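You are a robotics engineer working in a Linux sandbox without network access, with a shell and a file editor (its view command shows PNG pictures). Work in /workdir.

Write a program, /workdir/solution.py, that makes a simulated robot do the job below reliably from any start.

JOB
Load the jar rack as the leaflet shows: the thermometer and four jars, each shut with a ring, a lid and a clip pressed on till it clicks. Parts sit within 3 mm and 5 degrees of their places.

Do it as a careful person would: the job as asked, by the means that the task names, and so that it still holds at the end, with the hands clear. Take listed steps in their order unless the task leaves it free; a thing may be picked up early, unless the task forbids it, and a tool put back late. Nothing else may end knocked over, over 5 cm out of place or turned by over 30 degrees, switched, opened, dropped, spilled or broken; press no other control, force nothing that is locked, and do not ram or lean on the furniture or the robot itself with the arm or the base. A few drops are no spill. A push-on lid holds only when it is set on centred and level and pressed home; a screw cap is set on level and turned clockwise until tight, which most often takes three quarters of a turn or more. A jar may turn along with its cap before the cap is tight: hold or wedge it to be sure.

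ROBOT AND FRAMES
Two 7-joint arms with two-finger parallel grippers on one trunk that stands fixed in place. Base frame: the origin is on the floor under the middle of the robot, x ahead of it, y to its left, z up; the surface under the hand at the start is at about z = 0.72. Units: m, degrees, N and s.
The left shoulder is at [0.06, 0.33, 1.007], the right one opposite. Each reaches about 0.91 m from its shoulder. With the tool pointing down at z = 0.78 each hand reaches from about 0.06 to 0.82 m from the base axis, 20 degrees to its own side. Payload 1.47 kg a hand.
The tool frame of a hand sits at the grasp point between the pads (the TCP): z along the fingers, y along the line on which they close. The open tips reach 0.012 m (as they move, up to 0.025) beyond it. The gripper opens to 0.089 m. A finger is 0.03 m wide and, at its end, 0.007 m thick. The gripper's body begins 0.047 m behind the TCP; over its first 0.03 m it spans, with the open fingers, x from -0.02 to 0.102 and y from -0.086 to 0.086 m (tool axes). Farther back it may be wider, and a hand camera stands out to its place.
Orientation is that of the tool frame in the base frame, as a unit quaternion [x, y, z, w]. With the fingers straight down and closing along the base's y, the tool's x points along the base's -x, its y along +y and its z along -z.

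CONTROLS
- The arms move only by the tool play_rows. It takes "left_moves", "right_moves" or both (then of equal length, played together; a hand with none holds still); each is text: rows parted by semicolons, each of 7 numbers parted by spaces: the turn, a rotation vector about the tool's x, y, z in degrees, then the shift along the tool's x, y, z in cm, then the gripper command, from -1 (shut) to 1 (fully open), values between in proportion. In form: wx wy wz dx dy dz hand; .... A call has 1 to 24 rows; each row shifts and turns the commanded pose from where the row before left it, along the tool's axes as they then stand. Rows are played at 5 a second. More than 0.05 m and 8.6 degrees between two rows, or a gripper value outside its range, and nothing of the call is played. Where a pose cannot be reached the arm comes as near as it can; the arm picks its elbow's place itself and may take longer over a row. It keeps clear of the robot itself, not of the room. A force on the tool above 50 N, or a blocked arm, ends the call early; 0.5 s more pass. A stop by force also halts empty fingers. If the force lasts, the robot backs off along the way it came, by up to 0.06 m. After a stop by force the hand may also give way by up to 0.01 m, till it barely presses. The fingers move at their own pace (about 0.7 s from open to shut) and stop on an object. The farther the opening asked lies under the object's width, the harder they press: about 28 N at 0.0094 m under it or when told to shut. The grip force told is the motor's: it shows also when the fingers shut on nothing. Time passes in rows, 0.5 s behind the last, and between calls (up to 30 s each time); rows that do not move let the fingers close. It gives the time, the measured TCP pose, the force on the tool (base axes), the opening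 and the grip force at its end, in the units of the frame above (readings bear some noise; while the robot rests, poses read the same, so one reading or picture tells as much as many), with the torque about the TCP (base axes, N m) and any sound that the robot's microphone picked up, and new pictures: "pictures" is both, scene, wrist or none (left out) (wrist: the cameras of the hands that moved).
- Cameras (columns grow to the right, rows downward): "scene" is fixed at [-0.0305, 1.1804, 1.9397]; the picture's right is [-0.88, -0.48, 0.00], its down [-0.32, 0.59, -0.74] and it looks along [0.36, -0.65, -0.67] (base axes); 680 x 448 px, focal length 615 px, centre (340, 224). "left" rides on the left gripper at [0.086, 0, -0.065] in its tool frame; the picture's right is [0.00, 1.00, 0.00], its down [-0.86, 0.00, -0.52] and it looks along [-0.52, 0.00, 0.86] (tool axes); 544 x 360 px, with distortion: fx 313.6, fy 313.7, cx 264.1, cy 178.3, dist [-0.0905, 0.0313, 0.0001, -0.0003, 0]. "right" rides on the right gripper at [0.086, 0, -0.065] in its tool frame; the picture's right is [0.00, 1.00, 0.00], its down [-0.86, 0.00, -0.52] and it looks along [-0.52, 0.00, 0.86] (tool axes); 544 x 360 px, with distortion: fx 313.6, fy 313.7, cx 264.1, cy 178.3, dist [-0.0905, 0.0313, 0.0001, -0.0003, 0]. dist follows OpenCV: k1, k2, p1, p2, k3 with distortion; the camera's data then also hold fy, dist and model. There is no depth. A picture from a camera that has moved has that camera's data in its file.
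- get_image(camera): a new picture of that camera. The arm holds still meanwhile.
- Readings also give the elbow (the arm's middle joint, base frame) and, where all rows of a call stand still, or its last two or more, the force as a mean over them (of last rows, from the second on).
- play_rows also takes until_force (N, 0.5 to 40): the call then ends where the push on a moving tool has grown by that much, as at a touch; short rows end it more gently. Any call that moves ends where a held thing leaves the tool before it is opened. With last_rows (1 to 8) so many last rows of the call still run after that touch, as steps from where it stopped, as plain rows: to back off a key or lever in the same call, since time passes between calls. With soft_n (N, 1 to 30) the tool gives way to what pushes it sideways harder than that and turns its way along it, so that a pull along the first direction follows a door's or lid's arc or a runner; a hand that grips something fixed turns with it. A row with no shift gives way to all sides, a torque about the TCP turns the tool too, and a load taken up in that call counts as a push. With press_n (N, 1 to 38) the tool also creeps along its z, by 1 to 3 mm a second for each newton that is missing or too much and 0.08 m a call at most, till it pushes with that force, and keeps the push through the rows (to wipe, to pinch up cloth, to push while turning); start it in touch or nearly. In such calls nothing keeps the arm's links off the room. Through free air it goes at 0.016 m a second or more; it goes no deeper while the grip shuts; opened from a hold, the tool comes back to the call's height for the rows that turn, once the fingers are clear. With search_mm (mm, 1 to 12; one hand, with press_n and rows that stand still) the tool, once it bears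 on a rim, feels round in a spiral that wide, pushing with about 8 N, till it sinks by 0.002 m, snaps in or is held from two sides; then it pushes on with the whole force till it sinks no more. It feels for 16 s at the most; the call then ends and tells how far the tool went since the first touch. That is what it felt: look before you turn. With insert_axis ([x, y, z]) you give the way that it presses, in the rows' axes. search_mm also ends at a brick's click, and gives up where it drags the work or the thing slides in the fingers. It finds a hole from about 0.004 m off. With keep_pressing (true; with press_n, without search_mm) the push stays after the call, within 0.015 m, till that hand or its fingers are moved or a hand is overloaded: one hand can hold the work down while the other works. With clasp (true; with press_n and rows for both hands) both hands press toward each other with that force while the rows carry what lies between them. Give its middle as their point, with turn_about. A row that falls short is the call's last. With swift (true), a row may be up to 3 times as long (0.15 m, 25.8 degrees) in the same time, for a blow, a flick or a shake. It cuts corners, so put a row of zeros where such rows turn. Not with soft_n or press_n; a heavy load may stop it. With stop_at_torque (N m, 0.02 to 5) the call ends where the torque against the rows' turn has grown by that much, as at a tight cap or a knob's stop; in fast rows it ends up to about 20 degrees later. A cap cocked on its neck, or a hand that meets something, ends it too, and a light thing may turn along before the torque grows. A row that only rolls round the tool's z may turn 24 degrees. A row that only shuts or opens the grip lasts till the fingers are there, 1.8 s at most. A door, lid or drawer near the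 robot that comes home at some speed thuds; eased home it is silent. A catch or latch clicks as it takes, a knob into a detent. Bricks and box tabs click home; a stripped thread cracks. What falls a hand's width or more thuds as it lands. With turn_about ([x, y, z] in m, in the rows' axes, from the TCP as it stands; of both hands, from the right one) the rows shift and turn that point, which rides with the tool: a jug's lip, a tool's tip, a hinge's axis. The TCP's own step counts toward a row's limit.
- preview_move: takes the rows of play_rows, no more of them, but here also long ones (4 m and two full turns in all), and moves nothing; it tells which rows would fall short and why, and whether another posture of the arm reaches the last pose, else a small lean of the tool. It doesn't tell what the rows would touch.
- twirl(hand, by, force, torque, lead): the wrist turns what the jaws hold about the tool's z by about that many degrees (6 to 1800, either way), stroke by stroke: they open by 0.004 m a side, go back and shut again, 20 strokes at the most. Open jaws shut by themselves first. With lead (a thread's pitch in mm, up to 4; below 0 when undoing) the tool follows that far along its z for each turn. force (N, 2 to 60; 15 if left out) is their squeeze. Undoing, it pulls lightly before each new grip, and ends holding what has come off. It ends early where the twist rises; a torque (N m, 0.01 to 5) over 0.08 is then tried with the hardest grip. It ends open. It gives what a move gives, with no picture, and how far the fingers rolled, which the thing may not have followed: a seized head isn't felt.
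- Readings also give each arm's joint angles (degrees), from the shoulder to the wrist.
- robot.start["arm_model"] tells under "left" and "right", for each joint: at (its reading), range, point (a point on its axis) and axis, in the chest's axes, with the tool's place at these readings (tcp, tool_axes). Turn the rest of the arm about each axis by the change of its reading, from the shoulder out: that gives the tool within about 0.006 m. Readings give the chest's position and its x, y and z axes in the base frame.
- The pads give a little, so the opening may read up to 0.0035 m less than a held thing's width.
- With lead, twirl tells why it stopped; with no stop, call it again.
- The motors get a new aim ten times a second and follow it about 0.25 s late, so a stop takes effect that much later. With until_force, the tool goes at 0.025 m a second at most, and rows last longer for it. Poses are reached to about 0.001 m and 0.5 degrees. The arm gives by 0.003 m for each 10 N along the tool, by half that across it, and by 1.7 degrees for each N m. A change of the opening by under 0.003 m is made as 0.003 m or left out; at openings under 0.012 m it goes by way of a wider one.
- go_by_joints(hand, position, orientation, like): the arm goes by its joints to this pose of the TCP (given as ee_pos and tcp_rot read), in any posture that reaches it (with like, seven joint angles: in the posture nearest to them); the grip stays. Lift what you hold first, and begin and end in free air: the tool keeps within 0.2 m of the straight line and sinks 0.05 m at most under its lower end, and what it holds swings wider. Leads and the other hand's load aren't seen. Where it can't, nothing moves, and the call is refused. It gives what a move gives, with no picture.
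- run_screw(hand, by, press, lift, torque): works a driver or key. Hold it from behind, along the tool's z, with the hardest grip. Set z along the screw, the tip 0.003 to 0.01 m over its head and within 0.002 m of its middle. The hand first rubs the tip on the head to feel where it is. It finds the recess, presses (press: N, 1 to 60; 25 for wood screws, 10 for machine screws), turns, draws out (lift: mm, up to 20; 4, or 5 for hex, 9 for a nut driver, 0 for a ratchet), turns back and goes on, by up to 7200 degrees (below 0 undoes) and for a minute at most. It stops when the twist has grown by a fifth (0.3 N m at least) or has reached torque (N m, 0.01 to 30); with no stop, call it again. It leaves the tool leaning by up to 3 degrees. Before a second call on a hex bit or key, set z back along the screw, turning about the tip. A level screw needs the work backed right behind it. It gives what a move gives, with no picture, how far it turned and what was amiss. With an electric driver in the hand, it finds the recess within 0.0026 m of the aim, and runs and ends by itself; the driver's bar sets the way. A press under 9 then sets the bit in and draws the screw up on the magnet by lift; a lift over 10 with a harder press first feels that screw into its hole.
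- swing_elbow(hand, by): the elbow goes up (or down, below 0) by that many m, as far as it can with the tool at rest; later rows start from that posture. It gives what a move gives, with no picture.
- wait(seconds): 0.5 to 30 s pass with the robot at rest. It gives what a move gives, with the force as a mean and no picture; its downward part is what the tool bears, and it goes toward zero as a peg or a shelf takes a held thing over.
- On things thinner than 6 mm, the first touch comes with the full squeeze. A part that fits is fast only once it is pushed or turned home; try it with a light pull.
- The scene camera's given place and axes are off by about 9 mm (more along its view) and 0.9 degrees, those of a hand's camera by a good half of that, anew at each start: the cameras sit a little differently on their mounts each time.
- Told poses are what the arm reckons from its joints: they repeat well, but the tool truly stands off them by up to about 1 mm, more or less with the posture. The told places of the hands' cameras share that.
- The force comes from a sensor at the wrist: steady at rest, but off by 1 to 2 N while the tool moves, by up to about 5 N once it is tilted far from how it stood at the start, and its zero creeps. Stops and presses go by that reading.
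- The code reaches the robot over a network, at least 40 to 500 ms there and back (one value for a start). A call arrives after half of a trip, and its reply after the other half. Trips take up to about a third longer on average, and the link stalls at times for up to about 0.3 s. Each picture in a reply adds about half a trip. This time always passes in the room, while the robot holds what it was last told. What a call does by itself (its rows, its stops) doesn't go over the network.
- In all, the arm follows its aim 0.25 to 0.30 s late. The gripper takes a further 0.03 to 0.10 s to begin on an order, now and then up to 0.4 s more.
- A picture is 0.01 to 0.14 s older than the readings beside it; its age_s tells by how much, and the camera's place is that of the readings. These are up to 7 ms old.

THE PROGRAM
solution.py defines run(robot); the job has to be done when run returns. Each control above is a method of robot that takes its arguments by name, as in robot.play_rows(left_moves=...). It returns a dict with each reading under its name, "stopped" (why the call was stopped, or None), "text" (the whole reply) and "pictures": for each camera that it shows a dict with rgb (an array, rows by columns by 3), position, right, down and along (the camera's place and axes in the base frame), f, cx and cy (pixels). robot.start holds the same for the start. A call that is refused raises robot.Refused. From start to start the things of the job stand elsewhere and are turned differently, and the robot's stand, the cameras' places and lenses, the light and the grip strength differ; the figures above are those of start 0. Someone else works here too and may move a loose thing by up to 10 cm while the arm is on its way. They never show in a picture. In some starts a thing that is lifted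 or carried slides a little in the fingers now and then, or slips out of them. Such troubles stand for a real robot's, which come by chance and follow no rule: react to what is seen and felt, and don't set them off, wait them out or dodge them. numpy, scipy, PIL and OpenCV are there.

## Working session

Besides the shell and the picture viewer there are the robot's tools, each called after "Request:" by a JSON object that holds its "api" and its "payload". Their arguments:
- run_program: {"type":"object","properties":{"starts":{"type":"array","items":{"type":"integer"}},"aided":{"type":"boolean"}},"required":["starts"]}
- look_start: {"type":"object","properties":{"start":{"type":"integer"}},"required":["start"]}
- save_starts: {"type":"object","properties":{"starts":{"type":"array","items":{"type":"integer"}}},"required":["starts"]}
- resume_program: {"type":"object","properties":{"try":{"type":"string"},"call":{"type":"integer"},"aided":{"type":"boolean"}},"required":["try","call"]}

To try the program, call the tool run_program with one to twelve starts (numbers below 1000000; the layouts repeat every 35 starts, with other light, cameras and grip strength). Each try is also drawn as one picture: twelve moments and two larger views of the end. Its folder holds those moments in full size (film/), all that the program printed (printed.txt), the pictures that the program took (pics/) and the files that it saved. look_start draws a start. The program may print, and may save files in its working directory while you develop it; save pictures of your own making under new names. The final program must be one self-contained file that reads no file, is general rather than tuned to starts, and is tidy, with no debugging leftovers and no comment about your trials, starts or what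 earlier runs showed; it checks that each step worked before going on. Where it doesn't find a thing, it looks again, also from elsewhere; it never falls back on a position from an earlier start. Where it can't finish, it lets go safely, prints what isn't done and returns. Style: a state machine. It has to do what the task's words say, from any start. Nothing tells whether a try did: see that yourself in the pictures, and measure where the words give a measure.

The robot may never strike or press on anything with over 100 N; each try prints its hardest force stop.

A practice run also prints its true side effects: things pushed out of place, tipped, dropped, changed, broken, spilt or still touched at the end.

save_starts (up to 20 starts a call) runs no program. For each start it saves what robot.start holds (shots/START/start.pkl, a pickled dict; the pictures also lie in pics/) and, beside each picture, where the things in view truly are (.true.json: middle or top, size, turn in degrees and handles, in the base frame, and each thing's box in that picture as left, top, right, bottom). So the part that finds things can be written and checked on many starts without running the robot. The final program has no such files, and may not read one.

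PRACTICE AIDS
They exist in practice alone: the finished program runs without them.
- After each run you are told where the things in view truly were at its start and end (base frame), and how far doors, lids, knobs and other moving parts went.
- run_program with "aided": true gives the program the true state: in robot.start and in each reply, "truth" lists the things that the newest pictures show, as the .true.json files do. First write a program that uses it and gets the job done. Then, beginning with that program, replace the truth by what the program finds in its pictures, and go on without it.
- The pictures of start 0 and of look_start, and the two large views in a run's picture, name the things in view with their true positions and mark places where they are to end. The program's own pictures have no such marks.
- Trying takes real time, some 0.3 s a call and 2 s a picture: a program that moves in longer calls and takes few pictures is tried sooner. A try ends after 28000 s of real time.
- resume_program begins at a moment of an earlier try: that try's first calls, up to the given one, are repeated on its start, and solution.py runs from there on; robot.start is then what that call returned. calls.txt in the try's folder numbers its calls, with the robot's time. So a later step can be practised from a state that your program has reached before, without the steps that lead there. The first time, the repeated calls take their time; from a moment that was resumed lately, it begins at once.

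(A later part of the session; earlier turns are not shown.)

```bash
cd /workdir; cat src/a_base.py src/b_arm.py
```

```text
"""Loads the jar rack as its leaflet shows: jars, rings, lids, clips, thermometer.

The hand cameras find the parts by fitting edge models, a height map keeps the
hands clear of everything else, and a state machine takes one part at a time to
its seat and checks it there. Units are metres, radians and newtons.
"""
from dataclasses import dataclass
from functools import cache, cached_property, partial
from itertools import product

import cv2
import numpy as np
from scipy import ndimage
from scipy.linalg import block_diag
from scipy.spatial.transform import Rotation

X, Y, Z = np.eye(3)
DEG = np.pi / 180


def dot(a, b):
    return np.einsum("...i,...i", a, b)


def unit(v):
    return v / np.maximum(np.sqrt(dot(v, v)), 1e-12)[..., None]


def turn(axis, angle):
    """Rotation matrices about an axis; the angle may be an array."""
    vectors = np.asarray(angle, float)[..., None] * axis
    return Rotation.from_rotvec(vectors.reshape(-1, 3)).as_matrix().reshape(vectors.shape + (3,))


def rotvec(rot):
    return Rotation.from_matrix(rot.reshape(-1, 3, 3)).as_rotvec().reshape(rot.shape[:-1])


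def aligning(a, b):
    """The least rotation that takes direction a to direction b."""
    axis = np.cross(a, b)
    return turn(unit(axis), np.arctan2(np.linalg.norm(axis), a @ b))


def pose(rot, pos):
    """Homogeneous transforms from (stacks of) rotations and positions."""
    rot, pos = np.asarray(rot, float), np.asarray(pos, float)
    out = np.zeros(np.broadcast_shapes(rot.shape[:-2], pos.shape[:-1]) + (4, 4))
    out[..., :3, :3], out[..., :3, 3], out[..., 3, 3] = rot, pos, 1
    return out


def apply(frame, points):
    return points @ np.swapaxes(frame[..., :3, :3], -1, -2) + frame[..., None, :3, 3]


def shifted(frame, by):
    out = frame.copy()
    out[..., :3, 3] += by
    return out


def place_of(frame):
    return frame[..., :3, 3]


def tilt_of(frame):
    return np.arccos(np.clip(frame[..., 2, 2], -1, 1))


def angle_between(a, b):
    return np.linalg.norm(rotvec(a[:3, :3].T @ b[:3, :3]))


def apart(a, b):
    """Horizontal distance between points."""
    return np.linalg.norm(np.asarray(a)[..., :2] - np.asarray(b)[..., :2], axis=-1)


def grid(*axes):
    return np.stack(np.meshgrid(*axes, indexing="ij"), -1).reshape(-1, len(axes))


def around(reach, step):
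    count = round(reach / step)
    return np.arange(-count, count + 1) * step


def spaced(low, high, step):
    return np.linspace(low, high, 1 + int(np.ceil((high - low) / step)))


def motion(step):
    """Transforms from rows of a shift and a rotation vector."""
    return pose(turn(step[..., 3:], 1.0), step[..., :3])


class Trouble(Exception):
    """A step did not work out; the state machine looks again and goes on."""


# ---------------------------------------------------------------- the arms

FULL_GAP = 0.0889
CAMERA_MOUNT = pose(Rotation.from_matrix(np.array(
    [[0, 1, 0], [-0.8552, 0, -0.5183], [-0.5183, 0, 0.8552]]).T).as_matrix(), [0.086, 0, -0.065])
FINGERS_DOWN = np.diag([1.0, -1.0, -1.0])


def tip_depth(gap):
    """How far the finger tips reach beyond the TCP; they swing on 55 mm links."""
    return np.sqrt(0.055 ** 2 - (0.0355 - (FULL_GAP - gap) / 2) ** 2) - 0.030


class Arm:
    """One arm: its kinematics, and the pose and opening that it was last told."""

    def __init__(self, robot, side):
        self.robot, self.side, self.reading = robot, side, robot.start
        model = robot.start["arm_model"][side]
        origin, chest = np.array(robot.start["chest position"]), np.array(robot.start["chest axes"])
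        self.at, self.limits = np.radians(model["at"]), np.radians(model["range"])
        self.points = origin + np.array(model["point"]) @ chest
        self.axes = unit(np.array(model["axis"]) @ chest)
        self.tool = pose(Rotation.from_matrix((np.array(model["tool_axes"]) @ chest).T).as_matrix(),
                         origin + np.array(model["tcp"]) @ chest)
        self.skews = np.cross(np.eye(3)[None], self.axes[:, None])
        self.shoulder = self.points[0]
        self.outward = np.sign(self.shoulder[1])
        self.aim = self.measured
        self.gap = FULL_GAP

    def read(self, name):
        return np.array(self.reading[f"{self.side}_{name}"])

    @property
    def measured(self):
        return pose(Rotation.from_quat(self.read("tcp_rot")).as_matrix(), self.read("ee_pos"))

    @property
    def joints(self):
        return np.radians(self.read("joint angles"))

    def forward(self, q):
        """Tool poses, joint places and joint axes for rows of joint angles."""
        change = q - self.at
        rot, shift = np.tile(np.eye(3), (len(q), 1, 1)), np.zeros((len(q), 3))
        points, axes = [], []
        for i, skew in enumerate(self.skews):
            points.append(rot @ self.points[i] + shift)
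            axes.append(rot @ self.axes[i])
            angle = change[:, i, None, None]
            rot = rot @ (np.eye(3) + np.sin(angle) * skew + (1 - np.cos(angle)) * (skew @ skew))
            shift = points[-1] - rot @ self.points[i]
        return pose(rot, shift) @ self.tool, np.stack(points, 1), np.stack(axes, 1)

    def solve(self, tools, seed=None):
        """Elbow-up joint angles for tool poses, and how much each strains the arm (inf: no way)."""
        if seed is None:
            way = place_of(tools) - 0.25 * tools[:, :3, 2] - self.shoulder
            q = np.tile([0, 0.4, 0, 1.8, 0, 0.9, 0], (len(tools), 1))
            q[:, 0] = np.arctan2(way[:, 1], way[:, 0]) * self.axes[0, 2]
            now, _, axes = self.forward(q)
            spin = np.swapaxes(now[:, :3, :3], 1, 2) @ tools[:, :3, :3]
            q[:, 6] = (np.arctan2(spin[:, 1, 0] - spin[:, 0, 1], spin[:, 0, 0] + spin[:, 1, 1])
                       * np.sign(np.sum(axes[:, 6] * now[:, :3, 2], 1)))
        else:
            q = np.broadcast_to(seed, (len(tools), 7)).copy()
        for pull in np.geomspace(0.05, 0.001, 18):
            now, points, axes = self.forward(q)
            error = np.c_[place_of(tools) - place_of(now),
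                          0.3 * rotvec(tools[:, :3, :3] @ np.swapaxes(now[:, :3, :3], 1, 2))]
            slope = np.concatenate([np.cross(axes, place_of(now)[:, None] - points), 0.3 * axes], 2)
            rest = pull ** 2 * np.array([0, 0, 1, 0, 0.15, 0, 0])
            normal = slope @ np.swapaxes(slope, 1, 2) + np.diag(rest + 2e-4)
            step = np.linalg.solve(normal, slope @ error[..., None] - (rest * q)[..., None])[..., 0]
            q += step * np.minimum(1, 0.5 / np.maximum(np.abs(step).max(1, keepdims=True), 1e-9))
            q[:, 3] = np.maximum(q[:, 3], 35 * DEG)
        if seed is None:
            q[:, 6] = (q[:, 6] + np.pi) % (2 * np.pi) - np.pi
        room = np.minimum(q - self.limits[:, 0], self.limits[:, 1] - q).min(1)
        stretch = np.linalg.norm(points[:, 4] - self.shoulder, axis=1)
        strain = (np.clip((stretch - 0.60) / 0.03, 0, None) ** 2 + np.clip(1 - room / 0.6, 0, None) ** 2
                  + 0.5 * q[:, 2] ** 2 + 0.3 * q[:, 4] ** 2 + np.clip(1 - np.abs(q[:, 5]) / 0.35, 0, None))
        good = (np.linalg.norm(error, axis=1) < 0.001) & (room > 12 * DEG) & (stretch < 0.640)
        return q, np.where(good, strain, np.inf)

    def play(self, goals=(), gap=None, step=0.04, rest=0, **options):
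        """Takes the tool through the poses in straight lines. Returns why it stopped, or None."""
        self.gap = self.gap if gap is None else gap
        grip = np.clip(2 * self.gap / FULL_GAP - 1, -1, 1)
        path = [self.aim]
        for goal in goals:
            first = path[-1]
            shift, twist = place_of(goal) - place_of(first), rotvec(first[:3, :3].T @ goal[:3, :3])
            count = int(np.ceil(max(np.linalg.norm(shift) / step, np.linalg.norm(twist) / (8 * DEG), 1e-6)))
            path += [pose(first[:3, :3] @ turn(twist, part), place_of(first) + part * shift)
                     for part in np.arange(1, count + 1) / count]
        path += [path[-1]] * (rest if goals else max(rest, 1))
        for first in range(0, len(path) - 1, 24):
            part = path[first:first + 25]
            rows = [np.linalg.inv(a) @ b for a, b in zip(part, part[1:])]
            text = ";".join(" ".join(f"{v:.4f}" for v in [*rotvec(row[:3, :3]) / DEG, *100 * place_of(row), grip])
                            for row in rows)
            self.reading = self.robot.play_rows(**{self.side + "_moves": text}, pictures="none", **options)
            if self.reading["stopped"]:
                self.aim = self.measured
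                return self.reading["stopped"]
            self.aim = part[-1]
        return None

    def jump(self, tool, like):
        """Goes to a pose by the joints, in the posture nearest to the given one."""
        try:
            self.reading = self.robot.go_by_joints(
                hand=self.side, position=place_of(tool).tolist(), like=np.degrees(like).tolist(),
                orientation=Rotation.from_matrix(tool[:3, :3]).as_quat().tolist())
        except self.robot.Refused as refusal:
            raise Trouble(f"the {self.side} arm can't get there: {refusal}") from None
        self.aim = self.measured if self.reading["stopped"] else tool
        if self.reading["stopped"]:
            raise Trouble(f"the {self.side} arm was stopped: {self.reading['stopped']}")


def tool_for_view(eye, target, heading):
    """Tool poses that put the hand camera at eye, facing target, its picture's top toward heading."""
    along = unit(target - eye)
    right = turn(Z, heading) @ -Y
    right = unit(right - along * np.sum(right * along, -1, keepdims=True))
    return pose(np.stack([right, np.cross(along, right), along], -1), eye) @ np.linalg.inv(CAMERA_MOUNT)
```

```bash
cd /workdir; cat src/c_view.py src/d_kinds.py
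```

```text
# ---------------------------------------------------------------- solids and outlines

class Block:
    """A box along its owner's axes; sizes in mm."""

    def __init__(self, x, y, z):
        self.low, self.high = np.array([x, y, z], float).T / 1000

    def slab(self, start, way, inset, axis):
        a = (self.low[axis] + inset - start[axis]) / way[axis]
        b = (self.high[axis] - inset - start[axis]) / way[axis]
        return np.minimum(a, b), np.maximum(a, b)

    def span(self, start, way, inset):
        """How far along each ray it enters and leaves the solid; rays are given as rows of x, y and z."""
        enter, leave = zip(*[self.slab(start, way, inset, axis) for axis in range(3)])
        return np.max(enter, 0), np.min(leave, 0)

    @property
    def corners(self):
        return grid(*zip(self.low, self.high))

    def skin(self, step):
        """Points all over the surface."""
        points = grid(*[spaced(low, high, step) for low, high in zip(self.low, self.high)])
        return points[np.any((points == self.low) | (points == self.high), 1)]


class Drum(Block):
    """A cylinder along its owner's z; sizes in mm."""

    def __init__(self, radius, z, x=0, y=0):
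        super().__init__((x - radius, x + radius), (y - radius, y + radius), z)
        self.radius, self.middle = radius / 1000, np.array([x, y]) / 1000

    def span(self, start, way, inset):
        x, y, square = start[0] - self.middle[0], start[1] - self.middle[1], way[0] ** 2 + way[1] ** 2
        nearest = -(x * way[0] + y * way[1]) / square
        half = ((self.radius - inset) ** 2 - (x + nearest * way[0]) ** 2 - (y + nearest * way[1]) ** 2) / square
        half = np.sign(half) * np.sqrt(np.abs(half))
        enter, leave = self.slab(start, way, inset, 2)
        return np.maximum(enter, nearest - half), np.minimum(leave, nearest + half)

    def skin(self, step):
        section = grid(spaced(0, self.radius, step), spaced(self.low[2], self.high[2], step))
        rim = (section[:, 0] == self.radius) | np.isin(section[:, 1], (self.low[2], self.high[2]))
        return np.concatenate([circle(*1000 * np.r_[ring, self.middle], count=1 + int(6.3 * ring[0] / step))[:, :3]
                               for ring in section[rim]])


class Slope(Block):
    """A wedge: the part of a box under the plane through its lowest front edge and its highest back edge."""

    def span(self, start, way, inset):
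        enter, leave = super().span(start, way, inset)
        normal = unit(np.cross(self.high - self.low, Y))
        toward = np.tensordot(normal, way, 1)
        cut = (self.low @ normal - np.tensordot(normal, start, 1) - inset) / toward
        return np.where(toward < 0, np.maximum(enter, cut), enter), np.where(toward < 0, leave, np.minimum(leave, cut))


def first_hit(solids, points, goal, inset):
    """The share of the way from each point to the goal at which a solid is met (inf: none)."""
    start, way = (np.moveaxis(rays, -1, 0).copy() for rays in np.broadcast_arrays(points, goal - points))
    way[np.abs(way) < 1e-9] = 1e-9
    hit = np.full(start.shape[1:], np.inf)
    for solid in solids:
        enter, leave = solid.span(start, way, inset)
        hit = np.where(np.minimum(leave, 1) > np.maximum(enter, 0), np.minimum(hit, enter), hit)
    return hit


def hidden(solids, points, eye):
    return first_hit(solids, points, eye, 0.0004) < np.inf


def circle(radius, z, x=0, y=0, count=36):
    """Edge samples as rows of a point (given in mm) and a tangent."""
    angle = (np.arange(count) + 0.5) * 2 * np.pi / count
    cos, sin, zero = np.cos(angle), np.sin(angle), 0 * angle
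    return np.c_[np.c_[x + radius * cos, y + radius * sin, z + zero] / 1000, -sin, cos, zero]


def path(*corners, step=4.0):
    rows = []
    for a, b in zip(np.array(corners[:-1], float), np.array(corners[1:], float)):
        count = max(1, round(np.linalg.norm(b - a) / step))
        part = (np.arange(count)[:, None] + 0.5) / count
        rows.append(np.c_[(a + part * (b - a)) / 1000, np.tile(unit(b - a), (count, 1))])
    return np.concatenate(rows)


def rectangle(x, y, z, step=4.0):
    return path(*[(x[i], y[j], z) for i, j in ((0, 0), (1, 0), (1, 1), (0, 1), (0, 0))], step=step)


class Shape:
    """Solids, the edges that show well, and round flanks (radius, heights) that show against the background.

    The screens are the solids as far as they hide those edges: without hollows and clear glass.
    """

    def __init__(self, solids, edges, flanks=(), screens=None):
        self.solids, self.edges = solids, np.concatenate(edges)
        self.screens = solids if screens is None else screens
        self.flanks = np.array([(side * radius, z) for radius, heights in flanks for z in heights
                                for side in (-1, 1)]).reshape(-1, 2) / 1000
        self.size = np.linalg.norm(self.edges[:, :3], axis=1).max()

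    @cached_property
    def skin(self):
        return np.concatenate([solid.skin(0.005) for solid in self.solids])

    def outline(self, frames, eye):
        """Edge points and tangents in the base frame, and which of them face the eye."""
        rot = frames[..., :3, :3]
        eye = (eye - place_of(frames))[..., None, :] @ rot
        rows = np.broadcast_to(self.edges, frames.shape[:-2] + self.edges.shape)
        if len(self.flanks):
            radius, height = self.flanks.T[..., None]
            toward = unit(eye * [1, 1, 0])
            cos = np.abs(radius) / np.maximum(apart(eye, 0 * Z)[..., None], np.abs(radius))
            points = (np.abs(radius) * cos * toward + radius * np.sqrt(1 - cos ** 2) * np.cross(Z, toward)
                      + height * Z)
            rows = np.concatenate([rows, np.concatenate([points, 0 * points + Z], -1)], -2)
        shown = ~hidden(self.screens, rows[..., :3], eye)
        return apply(frames, rows[..., :3]), rows[..., 3:] @ np.swapaxes(rot, -1, -2), shown


def finger_solids(gap, slack=0.0):
    half, tip = 500 * gap, 1000 * tip_depth(gap)
    return [Block((-15, 15), sorted((side * half, side * (half + thick + 1000 * slack))), (tip - far, tip - near))
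            for side in (-1, 1) for thick, near, far in ((7, 0, 13), (13, 13, 32), (25, 32, 60))]


# ---------------------------------------------------------------- pictures

def ramp(value, off, on):
    return np.clip((value - off) / (on - off), 0, 1)


def grain_of(image, faint):
    """Edge normals as doubled angles, of length 1 on a clear edge."""
    gx, gy = (cv2.Sobel(image, -1, *order, scale=1 / 8) for order in ((1, 0), (0, 1)))
    xx, yy, xy = dot(gx, gx), dot(gy, gy), dot(gx, gy)
    return np.dstack([xx - yy, 2 * xy]) / (xx + yy + faint ** 2 + 1e-6)[..., None]


def doubled(normals):
    return np.stack([normals[..., 0] ** 2 - normals[..., 1] ** 2, 2 * normals[..., 0] * normals[..., 1]], -1)


class Lens:
    """What is learnt about a hand camera: where it truly sits, and how it renders the table's colour."""

    def __init__(self):
        self.mount = CAMERA_MOUNT.copy()
        self.table = None


class View:
    """One picture of a hand camera."""

    def __init__(self, picture, lens, gap):
        self.rgb, self.lens, self.gap = picture["rgb"], lens, gap
        axes = Rotation.from_matrix(np.c_[picture["right"], picture["down"], picture["along"]]).as_matrix()
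        self.tool = pose(axes, picture["position"]) @ np.linalg.inv(CAMERA_MOUNT)
        self.focal = np.array([picture["f"], picture["fy"]])
        self.centre = np.array([picture["cx"], picture["cy"]])
        self.dist = np.array(picture["dist"])
        self.last = np.array(self.rgb.shape[1::-1]) - 1
        grain = np.median(np.abs(cv2.Laplacian(self.rgb[..., 1].astype(np.float32), -1)))
        self.smooth = cv2.GaussianBlur(self.rgb.astype(np.float32), (0, 0), np.clip(0.5 + 0.03 * grain, 0.6, 0.9))
        self.light = cv2.GaussianBlur(self.smooth.mean(-1), (0, 0), 2) + 0.3 * np.median(self.smooth)

    @property
    def camera(self):
        return self.tool @ self.lens.mount

    @property
    def eye(self):
        return place_of(self.camera)

    def project(self, points):
        camera = self.camera
        x, y, z = np.tensordot(camera[:3, :3].T, points - place_of(camera), (1, -1))
        x, y = x / np.maximum(z, 1e-4), y / np.maximum(z, 1e-4)
        k1, k2, p1, p2, k3 = self.dist
        square = np.minimum(x * x + y * y, 2)
        gain = 1 + square * (k1 + square * (k2 + square * k3)) + 2 * (p2 * x + p1 * y)
        return np.stack([(x * gain + p2 * square) * self.focal[0] + self.centre[0],
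                         (y * gain + p1 * square) * self.focal[1] + self.centre[1]], -1)

    @cached_property
    def free(self):
        """The pixels that the hand's own fingers leave free."""
        free = np.ones(self.rgb.shape[:2], np.float32)
        for solid in finger_solids(self.gap):
            corners = solid.corners + 0.001 * np.sign(solid.corners - solid.corners.mean(0))
            pixels = np.clip(self.project(apply(self.tool, corners)), -2000, 2000)
            cv2.fillConvexPoly(free, cv2.convexHull(pixels.round().astype(np.int32)), 0)
        return free

    def sample(self, image, pixels):
        """The image's values at pixel places; zero outside."""
        flat = pixels.reshape(-1, 2).astype(np.float32)
        rows = np.resize(flat, (-(-len(flat) // 1024), min(len(flat), 1024), 2))
        values = cv2.remap(image, rows, None, cv2.INTER_LINEAR).reshape((-1,) + image.shape[2:])
        return values[:len(flat)].reshape(pixels.shape[:-1] + image.shape[2:])

    def inside(self, pixels):
        x, y = np.moveaxis(pixels, -1, 0)
        return (x > 3) & (y > 3) & (x < self.last[0] - 3) & (y < self.last[1] - 3)

    def sees(self, pixels):
        return (self.sample(self.free, pixels) > 0.99) & self.inside(pixels)

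    def normals(self, points, tangents):
        pixels = self.project(points)
        return pixels, unit(self.project(points + 1e-4 * tangents) - pixels)[..., ::-1] * [1, -1]

    @cached_property
    def grain(self):
        return grain_of(self.smooth, 0.05 * self.light)

    @cached_property
    def chroma(self):
        level = np.log(self.smooth + 4)
        return level[..., ::2] - level[..., 1:2]

    @cached_property
    def paints(self):
        """How much each pixel looks like each material, with the table's colour as the white balance."""
        red, blue = np.moveaxis(self.chroma - self.lens.table, -1, 0)
        bright = np.log((self.smooth.max(-1) + 4) / (np.median(self.smooth.max(-1)) + 4))

        def near(to_red, to_blue, spread):
            return np.exp(-(((red - to_red) ** 2 + (blue - to_blue) ** 2) / spread ** 2) ** 2)

        paints = {
            "table": near(0, -0.01, 0.10),
            "steel": near(0.14, -0.07, 0.085) * ramp(bright, 0.6, 0.3),
            "glass": np.maximum(near(0.05, -0.17, 0.09), 0.7 * ramp(self.smooth.min(-1), 205, 235)),
            "paper": near(0.16, -0.11, 0.10) * ramp(bright, -0.45, -0.1),
            "wood": ramp(blue, -0.25, -0.35) * ramp(red, 0.2, 0.3) * ramp(red, 0.8, 0.65),
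            "rubber": ramp(red, 0.6, 0.85) * ramp(red + 1.6 * blue, 0.3, 0),
            "red": ramp(red + blue, 0, 0.08) * ramp(red, 0.18, 0.26),
            "dark": ramp(bright, 0.2, -0.6) * ramp(blue, -1.0, -0.4) * ramp(red, 0.9, 0.5)}
        return {name: (255 * paint).astype(np.uint8) for name, paint in paints.items()}

    def paint(self, name, pixels):
        return self.sample(self.paints[name], pixels) / 255

    def scale(self, point):
        """Pixels per metre at a point."""
        return self.focal[0] / np.linalg.norm(point - self.eye)

    def edges(self, points, tangents, reach):
        """For each sample the offset in pixels to the edge next to it, its clearness, and pixels per metre."""
        pixels, normal = self.normals(points, tangents)
        steps = np.arange(-reach - 1, reach + 1.01, 0.5)
        line = pixels[:, None] + steps[:, None] * normal[:, None]
        profile = np.stack([self.sample(self.smooth, line + along * normal[:, None, ::-1] * [1, -1])
                            for along in (-1, 0, 1)])
        across = np.linalg.norm(profile.mean(0)[:, 2:] - profile.mean(0)[:, :-2], axis=-1)
        along = np.linalg.norm(profile[2] - profile[0], axis=-1)[:, 2:-2] / 2
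        before, here, after = across[:, :-2], across[:, 1:-1], across[:, 2:]
        clear = np.clip(here - 1.5 * along, 0, None) * (here > before) * (here >= after)
        clear = clear ** 2 / (clear ** 2 + (0.045 * self.sample(self.light, pixels)[:, None]) ** 2 + 1e-6)
        offset = steps[2:-2] + 0.25 * (before - after) / np.minimum(before - 2 * here + after, -1e-9)
        best = np.arange(len(points)), np.argmax(clear * np.exp(-(steps[2:-2] / reach) ** 2), 1)
        slope = np.stack([np.sum((self.project(points + 1e-4 * axis) - pixels) * normal, -1)
                          for axis in (X, Y, Z)], -1) / 1e-4
        return np.clip(offset[best], -reach, reach), clear[best], slope


# ---------------------------------------------------------------- the things of the job

TABLE = 0.72
BOARD = TABLE + 0.009
FLOORS = TABLE, BOARD
UPRIGHT = np.eye(3)[None]


def headings(step, whole=360):
    return turn(Z, np.arange(0, whole, step) * DEG)


def leaning(step, pitch, roll=0):
    return headings(step) @ turn(Y, roll * DEG) @ turn(X, pitch * DEG)


def dots(radius, z, count=6):
    return circle(radius, z, count=count)[:, :3]


@dataclass(eq=False)
class Kind:
    """What a kind of thing looks like: its shape, and the marks on it and beside it that have and lack its paint.

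    Its rests are rows of a pitch in degrees at which it lies firm, and the floors on which it may do so.
    Its leans are orientations in which it may be propped on an edge.
    """
    name: str
    count: int
    shape: Shape
    paint: str
    marks: np.ndarray
    beside: np.ndarray
    rests: tuple = ()
    leans: tuple = ()
    stands: tuple = (UPRIGHT,)
    drop: float = 0.0
    spins: bool = False
    sure: float = 0.3
    plain: float = 0.25

    def resting(self, turns, floor):
        """Poses over the origin with the lowest point on the floor."""
        return pose(turns, np.outer(floor - np.min(turns[:, 2] @ self.shape.skin.T, 1), Z))


def board(name, solids, edges):
    shape = Shape([Block((-130, 130), (-135, 135), (0, 9))] + solids,
                  [rectangle((-129.6, 129.6), (-134.8, 134.8), 9, step=14)] + edges, screens=solids[:1])
    return Kind(name, 1, shape, "wood", rectangle((-115, 115), (-120, 120), 9, step=60)[:, :3],
                rectangle((-148, 148), (-153, 153), 0, step=75)[:, :3])


def clip_edges(y):
    return [path((-30.3, y, -20), (-30.3, y, 10.8), (30.3, y, 10.8), (30.3, y, -20), step=5),
            path((-28.1, y, -16), (-28.1, y, 8.7), (28.1, y, 8.7), (28.1, y, -16), step=5),
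            path((-10.3, 0.95 * y, 12), (-10.3, 0.95 * y, 20.8), (10.3, 0.95 * y, 20.8), (10.3, 0.95 * y, 12))]


CUPS = grid((-43, 43), (-43, 43))
PEDESTALS = around(94.5, 31.5)[::2]

RACK = Kind("rack", 1, Shape(
    [Drum(97, (0, 9)), Drum(11, (9, 62))] + [Drum(28.5, (9, 29), *cup) for cup in CUPS],
    [circle(97, 8.7, count=80), circle(7.6, 60, count=20)]
    + [circle(*rim, *cup, count=16) for cup in CUPS for rim in ((27, 28.5), (25.1, 25.3))],
    screens=[Drum(97, (0, 8.7)), Drum(11, (9, 60))] + [Drum(28.5, (9, 25.3), *cup) for cup in CUPS]),
    "steel", np.r_[dots(88, 9, 12), dots(40, 9)], dots(112, 0, 12))
JAR_BOARD = board(
    "jar board", [Drum(16, (9, 44), 70, -90)] + [Drum(radius, (9, top), -85, y) for y in PEDESTALS
                                                   for radius, top in ((21.5, 19), (17, 23))],
    [circle(10, 44, 70, -90, 10)] + [circle(17.3, 23, -85, y, 12) for y in PEDESTALS])
LID_BOARD = board("lid board", [Block((-94.5, 94.5), (-111, -59), (9, 40.2))],
                  [rectangle((-94, 94), (-110.7, -59.3), 39.9, step=8)])
LEAFLET = Kind("leaflet", 1, Shape(
    [Slope((-3, 152), (-212, 212), (0, 280))],
    [path((144, 210.4, 260), (0, 210.4, 2), (0, -210.4, 2), (144, -210.4, 260), (144, 210.4, 260), step=14)],
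    screens=[]), "paper", grid((0.05, 0.2, 0.5, 0.85), around(0.195, 0.065)) @ [[0.144, 0, 0.26], [0, 1, 0]],
    np.r_[grid([-0.015], around(0.2, 0.04), [0]), grid((0.01, 0.03), (-0.235, 0.235), [0])], sure=0.2)

JAR = Kind("jar", 4, Shape(
    [Drum(24, (-40, 25)), Drum(27, (25, 30)), Drum(20, (30, 40))],
    [circle(27, 30), circle(27, 25), circle(16.5, 37.3, count=24), circle(21, -36, count=16)],
    flanks=[(21, range(-33, 15, 6)), (19.7, (33, 35, 37))],
    screens=[Drum(21, (-36, 25)), Drum(27, (25, 30)), Drum(19, (30, 37.3))]),
    "red", np.r_[dots(7, 36, 4), dots(9, -22, 3), dots(9, -8, 3), dots(9, 6, 3)], dots(45, 10),
    rests=((0, FLOORS), (87.3, FLOORS)), stands=(UPRIGHT, leaning(30, 87.3)), spins=True, plain=0.4)
RING = Kind("ring", 4, Shape(
    [Drum(27, (-1.5, 1.5))], [circle(26.9, 1.4), circle(27, -1.5), circle(20.7, 1.4)]),
    "rubber", dots(24, 1.5, 12), dots(12, 1.5),
    rests=((0, FLOORS + (BOARD + 0.010, BOARD + 0.070)),), leans=(leaning(60, 15),), drop=0.004, spins=True)
LID = Kind("lid", 4, Shape(
    [Drum(27, (-8, 2.8)), Drum(25, (2.8, 4)), Drum(10, (4, 8))],
    [circle(26.8, -8), circle(26.8, 2.9), circle(9.6, 6.5, count=12)],
    screens=[Drum(26.8, (-8, 2.9)), Drum(9.6, (2.9, 6.5))]),
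    "glass", np.r_[dots(19, 4, 8), dots(5, 8, 3)], dots(36, -2, 8),
    rests=((0, FLOORS),), leans=(leaning(45, 15),), spins=True)
CLIP = Kind("clip", 4, Shape(
    [Block((-30.3, 30.3), (-6, 6), (8.7, 10.8)), Block((-10.5, 10.5), (-6, 6), (10.8, 21)),
     Block((-30.3, -28.1), (-6, 6), (-21, 8.7)), Block((28.1, 30.3), (-6, 6), (-21, 8.7))],
    clip_edges(-6) + clip_edges(6) + [path((side * x, -5, z), (side * x, 5, z)) for side in (-1, 1)
                                      for x, z in ((30.3, 10.8), (10.3, 20.8))]),
    "dark", grid((-0.007, 0, 0.007), (-0.002, 0.002), [0.017]),
    np.r_[grid((-0.018, 0.018), [0], [0.022]), grid([0], [0], [0.031])],
    rests=((90, FLOORS), (0, (TABLE, BOARD + 0.003))),
    leans=[leaning(10, *lean) for lean in ((73, 0), (90, -10), (90, 10), (108, 0), (122, 0), (143, 0))],
    stands=(headings(30, 180), leaning(30, 90)), plain=0.6)
THERMOMETER = Kind("thermometer", 1, Shape(
    [Drum(7, (-69, -8)), Drum(7.5, (-8, 52.5)), Drum(8.7, (52.5, 69))],
    [circle(8.6, 52.7, count=16), circle(8.5, 63.8, count=16)],
    flanks=[(7, range(-64, -10, 6)), (7.5, range(-5, 50, 6)), (8.7, (55, 58, 61))],
    screens=[Drum(7, (-69, -8)), Drum(7.5, (-8, 52.7)), Drum(8.6, (52.7, 63.8))]),
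    "red", dots(3, 61, 4), dots(16, 61), rests=((0, (BOARD,)), (89.3, FLOORS)),
    stands=(leaning(30, 89.3),), spins=True, sure=0.4)

FURNITURE = RACK, JAR_BOARD, LID_BOARD, LEAFLET
PARTS = JAR, RING, LID, CLIP, THERMOMETER


@dataclass(eq=False)
class Thing:
    kind: Kind
    frame: np.ndarray
    score: float = 0.0

    @property
    def place(self):
        return place_of(self.frame)

    def hides(self, points, eye):
        inverse = np.linalg.inv(self.frame)
        return hidden(self.kind.shape.solids, apply(inverse, points), apply(inverse, eye[None]))


def finger_shape(gap):
    half, tip, edges = 500 * gap, 1000 * tip_depth(gap) - 1.5, []
    for side in (-1, 1):
        pad, back = side * half, side * (half + 7.2)
        edges += [path((-11, pad, tip), (11, pad, tip), step=2),
                  path((-14.9, pad, tip - 3), (-14.9, pad, tip - 25), step=2),
                  path((15, back, tip), (15, back, tip - 10), step=1.5),
                  path((15, side * (half + 3), tip), (15, side * (half + 6), tip), step=0.75)]
    return Shape([], edges)
```

```bash
cd /workdir; cat src/e_find.py
```

```text
# ---------------------------------------------------------------- finding things in pictures

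FLAT = np.array([1, 1, 0.001, 0.001, 0.001, 1])
VIEW_ERROR = 0.0003
TIPS = np.array([0, -12, 12, -24, 24]) * DEG


def agreement(shape, frames, views, slop, masked=True):
    """For each of many poses, how well the pictures' edges run along the shape's outline, give or take slop."""
    total, count = np.zeros(len(frames)), np.zeros(len(frames))
    for view in views:
        if not view.inside(view.project(apply(frames[::1 + len(frames) // 8], shape.edges[:, :3]))).any():
            continue
        grain = cv2.GaussianBlur(view.grain, (0, 0), np.clip(0.6 * slop * view.scale(place_of(frames[0])), 0.5, 8))
        for first in range(0, len(frames), 160):
            part = slice(first, first + 160)
            points, tangents, shown = shape.outline(frames[part], view.eye)
            pixels, normal = view.normals(points, tangents)
            shown &= view.sees(pixels) if masked else view.inside(pixels)
            total[part] += np.sum(dot(view.sample(grain, pixels), doubled(normal)) * shown, -1)
            count[part] += shown.sum(-1)
    return total / (count + 0.3 * count.max() + 1)


def likeness(kind, frames, views):
    """For each of many poses, how much the kind's paint shows on it rather than beside it."""
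    shares = []
    for marks in kind.marks, kind.beside:
        total, count = np.zeros(len(frames)), np.zeros(len(frames))
        for view in views:
            pixels = view.project(apply(frames, marks))
            seen = view.sees(pixels)
            total, count = total + np.sum(view.paint(kind.paint, pixels) * seen, -1), count + seen.sum(-1)
        shares.append(total / (count + 0.3 * len(marks)))
    return 1.15 * (shares[0] - 0.7 * shares[1])


def in_sight(shape, frames, view, masked=True):
    points, tangents, shown = shape.outline(frames, view.eye)
    pixels = view.project(points)
    return points, tangents, shown & (view.sees(pixels) if masked else view.inside(pixels))


def sightings(shape, frame, view, reach, others=(), masked=True):
    """The shape's visible edge samples, with offset, clearness and slope of the edges found there."""
    points, tangents, shown = in_sight(shape, frame, view, masked)
    for other in others:
        way = view.eye - place_of(frame)
        along = np.clip((other.place - place_of(frame)) @ way / (way @ way), 0, 1)
        if np.linalg.norm(place_of(frame) + along * way - other.place) < shape.size + other.kind.shape.size:
            shown &= ~other.hides(points + 0.003 * unit(view.eye - points), view.eye)
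    if not shown.any():
        return np.zeros((0, 3)), np.zeros(0), np.zeros(0), np.zeros((0, 3))
    return points[shown], *view.edges(points[shown], tangents[shown], reach)


def leverage(points, slope, pivot):
    """How edge offsets answer to a shift along, and a turn about, the pivot's axes."""
    return np.c_[slope @ pivot[:3, :3], np.cross(points - place_of(pivot), slope) @ pivot[:3, :3]]


def robust_step(rows, offsets, clear, spread, moved, reach):
    """The step that explains the offsets best, given each unknown's spread and how far it has moved."""
    rows, step = rows * spread, np.zeros(len(spread))
    for _ in range(5):
        weight = clear / (1 + ((offsets - rows @ step) / max(0.4, reach / 3)) ** 2)
        step = np.linalg.solve((rows.T * weight) @ rows + np.eye(len(spread)),
                               (rows.T * weight) @ offsets - moved / spread)
    return step * spread


def settle(kind, frame, views, spread, others=(), axes=np.eye(3), reaches=(3, 3, 2, 2)):
    """Pulls a pose onto the pictures' edges; each picture may be off a little. The score tells how much shows there."""
    spread = np.r_[spread, np.full(3 * len(views), VIEW_ERROR * (len(views) > 1) + 1e-6)]
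    moved = np.zeros(len(spread))
    for reach in reaches:
        seen = [sightings(kind.shape, shifted(frame, nudge), view, reach, others)
                for view, nudge in zip(views, moved[6:].reshape(-1, 3))]
        points, offsets, clear, slope = map(np.concatenate, zip(*seen))
        pivot = pose(axes, place_of(frame))
        rows = np.c_[leverage(points, slope, pivot), block_diag(*[sighting[3] for sighting in seen])]
        step = robust_step(rows, offsets, clear, spread, moved, reach)
        frame, moved = pivot @ motion(step[:6]) @ np.linalg.inv(pivot) @ frame, moved + step
    slack = 0.5 + 0.0003 * np.linalg.norm(slope, axis=1)
    found = np.sum(clear * np.exp(-((offsets - rows @ step) / slack) ** 2))
    found /= 0.7 * len(clear) + 0.3 * sum(in_sight(kind.shape, frame, view)[2].sum() for view in views) + 10
    return Thing(kind, frame, found * np.clip(kind.plain + likeness(kind, frame[None], views)[0], 0, 1))


def narrow(kind, frames, views, slop, spread, others=(), axes=np.eye(3), tries=4):
    """The best fit near any of many rough poses: rank, scatter and rank again, then settle the best few."""
    dice = np.random.default_rng(0)
    scatter = spread / spread[:3].max()
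    while True:
        merit = agreement(kind.shape, frames, views, slop) + 0.3 * likeness(kind, frames, views)
        frames = frames[np.argsort(-merit)[:16]]
        if slop < 0.0015:
            break
        steps = dice.normal(size=(len(frames), 320 // len(frames), 6)) * scatter * 0.7 * slop
        steps[:, 0] = 0
        pivots = pose(axes, place_of(frames))[:, None]
        frames = (pivots @ motion(steps) @ np.linalg.inv(pivots) @ frames[:, None]).reshape(-1, 4, 4)
        slop *= 0.55
    return max((settle(kind, frame, views, spread, others, axes) for frame in frames[:tries]), key=lambda t: t.score)


def looseness(kind, shift=0.004):
    """The spread of a pose: its shift, and a turn that moves the thing's rim as far."""
    return shift * np.r_[1, 1, 1, np.ones(3) / kind.shape.size]


def showing(views, point):
    return [view for view in views if view.sees(view.project(point[None]))[0]]


def find_furniture(kind, views):
    """Looks all over the table for one of the large flat things."""
    spots = grid(np.arange(0.25, 1.05, 0.035), around(0.7, 0.035), [TABLE])
    frames = pose(headings(15)[:1 if kind is RACK else 24 if kind is LEAFLET else 6, None], spots).reshape(-1, 4, 4)
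    frames = frames[np.argsort(-likeness(kind, frames, views))]
    fits = []
    for _ in range(1 if kind in (RACK, LEAFLET) else 2):
        best = frames[apart(place_of(frames), place_of(frames[0])) < 0.1][:12]
        frames = frames[apart(place_of(frames), place_of(frames[0])) > 0.2]
        for twist in headings(15, 90) if kind is RACK else UPRIGHT if kind is LEAFLET else headings(90):
            fits.append(narrow(kind, best @ pose(twist, 0 * Z), views, 0.02, FLAT * looseness(kind), tries=1))
    return max(fits, key=lambda thing: thing.score)


class Planes:
    """The pictures laid onto level planes and averaged there: edges agree at the height where they truly are."""
    CELL, STOREY, BORDER = 0.002, 0.004, 40

    def __init__(self, views, middle, reach):
        self.views, self.made = views, {}
        xs, ys = (middle[i] + around(reach[i] + self.BORDER * self.CELL, self.CELL) for i in (0, 1))
        self.points = grid(xs, ys, [0]).reshape(len(xs), len(ys), 3)

    def layers(self, storey, paint):
        """The two parts of the edges' doubled normals, and the paint."""
        if (storey, paint) not in self.made:
            total, count = 0, 0.5
            for view in self.views:
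                pixels = view.project(self.points + storey * self.STOREY * Z)
                seen = cv2.erode(view.sees(pixels).astype(np.float32), None)[..., None]
                grain = grain_of(view.sample(view.smooth, pixels), 0.05 * view.sample(view.light, pixels))
                total, count = total + seen * np.dstack([grain * [-1, 1], view.paint(paint, pixels)]), count + seen
            self.made[storey, paint] = cv2.split(cv2.GaussianBlur((total / count).astype(np.float32), (0, 0), 0.7))
        return self.made[storey, paint]

    def match(self, kind, frame):
        """For each cell, how well the kind would fit there, turned and raised like the frame."""
        points, tangents, shown = kind.shape.outline(frame, 10 * Z)
        shown = np.flatnonzero(shown & (np.abs(tangents[:, 2]) < 0.7))
        shown = shown[::1 + len(shown) // 45]
        points, tangents = points[shown], unit(tangents[shown] * (1, 1, 0))
        normals = doubled(np.cross(tangents, Z)) / (len(shown) + 8)
        beyond = points + 0.035 * tangents * np.sign(dot(points, tangents))[:, None]
        terms = [(point, layer, weight * normal[layer]) for places, weight in ((points, 1), (beyond, -0.6))
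                 for point, normal in zip(places, normals) for layer in (0, 1)]
        for marks, weight in (kind.marks, 0.3), (kind.beside, -0.2):
            terms += [(point, 2, weight / len(marks)) for point in apply(frame, marks)]
        rows, columns = np.array(self.points.shape[:2]) - 2 * self.BORDER
        merit = np.zeros((rows, columns), np.float32)
        for point, layer, weight in terms:
            i, j = np.clip(np.rint(point[:2] / self.CELL).astype(int) + self.BORDER, 0, 2 * self.BORDER)
            image = self.layers(round(point[2] / self.STOREY), kind.paint)[layer]
            cv2.scaleAdd(image[i:i + rows, j:j + columns], weight, merit, merit)
        return merit

    def search(self, kind):
        """Rough poses of all that looks like the kind, best first."""
        ways = [np.concatenate([kind.resting(UPRIGHT if kind.spins and not pitch else leaning(10, pitch), floor)
                                for floor in floors]) for pitch, floors in kind.rests]
        spots = self.points[self.BORDER:-self.BORDER, self.BORDER:-self.BORDER]
        merits, rough = [], []
        for frames in ways + [kind.resting(turns, TABLE) for turns in kind.leans]:
            best, which = 0, 0
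            for index, frame in enumerate(frames):
                merit = self.match(kind, frame)
                best, which = np.maximum(merit, best), np.where(merit > best, index, which)
            peaks = (best == cv2.dilate(best, np.ones((11, 11)))) & (best > 0.15)
            merits.append(best[peaks])
            rough.append(shifted(frames[which[peaks]], spots[peaks]))
        return np.concatenate(rough)[np.argsort(-np.concatenate(merits))]


def air_under(thing, others):
    """The gap between a thing and what is under it; below zero if it would stick in that."""
    points, inset = apply(thing.frame, thing.kind.shape.skin), 0.0012
    gap = points[:, 2].min() - TABLE
    for other in others:
        if other.kind is not LEAFLET and apart(other.place, thing.place) < other.kind.shape.size + 0.04:
            inverse = np.linalg.inv(other.frame)
            hit = first_hit(other.kind.shape.solids, apply(inverse, points + 0.01 * Z),
                            apply(inverse, points - 0.09 * Z), inset)
            gap = min(gap, 0.1 * np.min(hit, where=hit > 0, initial=1) - 0.01 - inset)
    return gap


def at_rest(thing, views, others=()):
    """The thing as it would lie firm on a floor, if it nearly does; that is the likelier pose."""
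    kind, frame = thing.kind, thing.frame
    for pitch, floors in kind.rests:
        up = frame[2, :3] * (1, 1, 0) if kind.spins else np.sign(frame[2, 1]) * Y
        up = np.sin(pitch * DEG) * unit(up) + np.cos(pitch * DEG) * Z
        if frame[2, :3] @ up > np.cos(8 * DEG):
            turns = aligning(frame[:3, :3] @ up, Z) @ frame[None, :3, :3]
            firm = min((kind.resting(turns, floor)[0] for floor in floors), key=lambda f: abs(f[2, 3] - frame[2, 3]))
            if abs(firm[2, 3] - frame[2, 3]) < 0.005:
                firm = settle(kind, shifted(firm, thing.place * (1, 1, 0)), views, FLAT * looseness(kind), others)
                return Thing(kind, firm.frame, 1.12 * firm.score)
    return Thing(kind, frame)


def refit(kind, frame, views, others=(), slop=0.003, tips=(0,)):
    """The resting thing near a rough pose, which is also tried tipped about its x by each of the angles."""
    views = showing(views, place_of(frame))
    if not views:
        return Thing(kind, frame)
    fits = [narrow(kind, frame @ pose(turn(X, [tip]), 0 * Z), views, slop, looseness(kind), others, tries=2)
            for tip in tips]
    fits += [at_rest(fit, views, others) for fit in fits]
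    for fit in fits:
        fit.score *= 1 - 0.25 * ramp(abs(air_under(fit, others)), 0.001, 0.005)
    return max(fits, key=lambda thing: thing.score)


def find_parts(kind, planes, others=()):
    """All parts of a kind that the pictures show, best first, but for the other things."""
    def fresh(place, known):
        return all(np.linalg.norm(place - thing.place) > 0.02 for thing in known if thing.kind is kind)

    fits = []
    for frame in planes.search(kind):
        away = np.array([np.linalg.norm(fit.place - place_of(frame)) for fit in fits])
        taken = any(gap < 0.045 and fit.score > 0.5 for gap, fit in zip(away, fits)) and kind.spins
        if fresh(place_of(frame), others) and not taken and np.sum(away < 0.02) < 3:
            fits.append(refit(kind, frame, planes.views, others))
        if len(fits) > kind.count * (4 if kind.spins else 9):
            break
    found = []
    for fit in sorted(fits, key=lambda thing: -thing.score):
        if fit.score > kind.sure and fresh(fit.place, [*found, *others]):
            found.append(fit)
    return found


def spun_like(thing, frame):
    """The thing's pose; if it is round, spun about its axis to be most like the frame."""
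    if not thing.kind.spins:
        return thing.frame
    return pose(aligning(frame[:3, 2], thing.frame[:3, 2]) @ frame[:3, :3], thing.place)


def lies_at(kind, frame, views, others, tolerance):
    """The thing, if the pictures show it within a tolerance of a pose, and no lean or lift fits them better."""
    firm = narrow(kind, frame[None], views, 0.003, FLAT * looseness(kind), others)
    free = narrow(kind, frame[None], views, 0.004, looseness(kind), others)
    awry = free.frame[:3, 2] @ frame[:3, 2] < np.cos(5 * DEG) or abs(free.place[2] - frame[2, 3]) > 0.003
    if (firm.score > 0.7 * kind.sure and not (awry and free.score > 1.15 * firm.score)
            and apart(firm.place, place_of(frame)) < tolerance
            and angle_between(spun_like(firm, frame), frame) < tolerance / 0.035):
        return firm
    return None


def measure_load(load, view):
    """Where a held thing is in the tool's frame: the pads leave it free to slide and to turn in their plane."""
    kind, frame, axes = load.kind, view.tool @ load.frame, view.tool[:3, :3]
    slid, turned = (narrow(kind, frame[None], [view], slop, looseness(kind) * freedom, axes=axes) for slop, freedom in (
        (0.003, (1, 0.1, 1, 0.001, 0.001, 0.001)), (0.006, (1, 0.1, 1, 0.1, 1, 0.1))))
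    best = turned if turned.score > (1.1 if kind.spins else 1.0) * slid.score else slid
    if best.score < 0.6 * kind.sure:
        raise Trouble(f"the {kind.name} is not in the hand")
    return Thing(kind, np.linalg.inv(view.tool) @ spun_like(best, frame), best.score)


def tool_for_load(load, target, like):
    """The tool's pose that brings a held thing to a target; of many such poses, the one most like the given."""
    return spun_like(Thing(load.kind, target), like @ load.frame) @ np.linalg.inv(load.frame)


def learn_table(lens, views):
    """The table's colour is the commonest one among the lit pixels."""
    chroma = np.concatenate([view.chroma[view.smooth.max(-1) > 0.6 * np.median(view.smooth)] for view in views])
    counts, bins, _ = np.histogram2d(*chroma.T, bins=around(0.6, 0.01))
    peak = np.unravel_index(np.argmax(ndimage.gaussian_filter(counts, 1.5)), counts.shape)
    lens.table = (bins[list(peak)] + 0.005).astype(np.float32)


def find_mount(lens, finger_views):
    """A first place of the camera on the hand, from where the fingers show."""
    shifts = grid(around(0.022, 0.002), around(0.016, 0.002), around(0.022, 0.002))
    lens.mount = CAMERA_MOUNT
    merit = sum(agreement(finger_shape(view.gap), view.tool @ pose(UPRIGHT, -shifts), [view], 0.0015, masked=False)
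                for view in finger_views)
    lens.mount = shifted(CAMERA_MOUNT, shifts[np.argmax(merit)])


def calibrate(lens, finger_views, views, things):
    """Fits the camera's place on the hand and the poses of flat things together."""
    spread = np.r_[[0.003] * 3, [0.6 * DEG] * 3, np.concatenate([FLAT * looseness(t.kind) for t in things])]
    moved = np.zeros(len(spread))
    for reach in 6, 5, 4, 3, 3, 2, 2, 2:
        rows, offsets, clear = [], [], []
        sources = [(view, 0, sightings(finger_shape(view.gap), view.tool, view, reach + 2, masked=False))
                   for view in finger_views]
        sources += [(view, 6 * slot, sightings(thing.kind.shape, thing.frame, view, reach, set(things) - {thing}))
                    for view in views for slot, thing in enumerate(things, 1)]
        for view, slot, (points, offset, weight, slope) in sources:
            block = np.zeros((len(points), len(spread)))
            block[:, :6] = -leverage(points, slope, view.camera)
            if slot:
                block[:, slot:slot + 6] = leverage(points, slope, pose(np.eye(3), things[slot // 6 - 1].place))
            rows, offsets, clear = rows + [block], offsets + [offset], clear + [weight * (1 if slot else 2)]
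        step = robust_step(*map(np.concatenate, (rows, offsets, clear)), spread, moved, reach)
        moved += step
        lens.mount = lens.mount @ motion(step[:6])
        for thing, part in zip(things, step[6:].reshape(-1, 6)):
            thing.frame = pose(turn(part[3:], 1.0) @ thing.frame[:3, :3], thing.place + part[:3])
```

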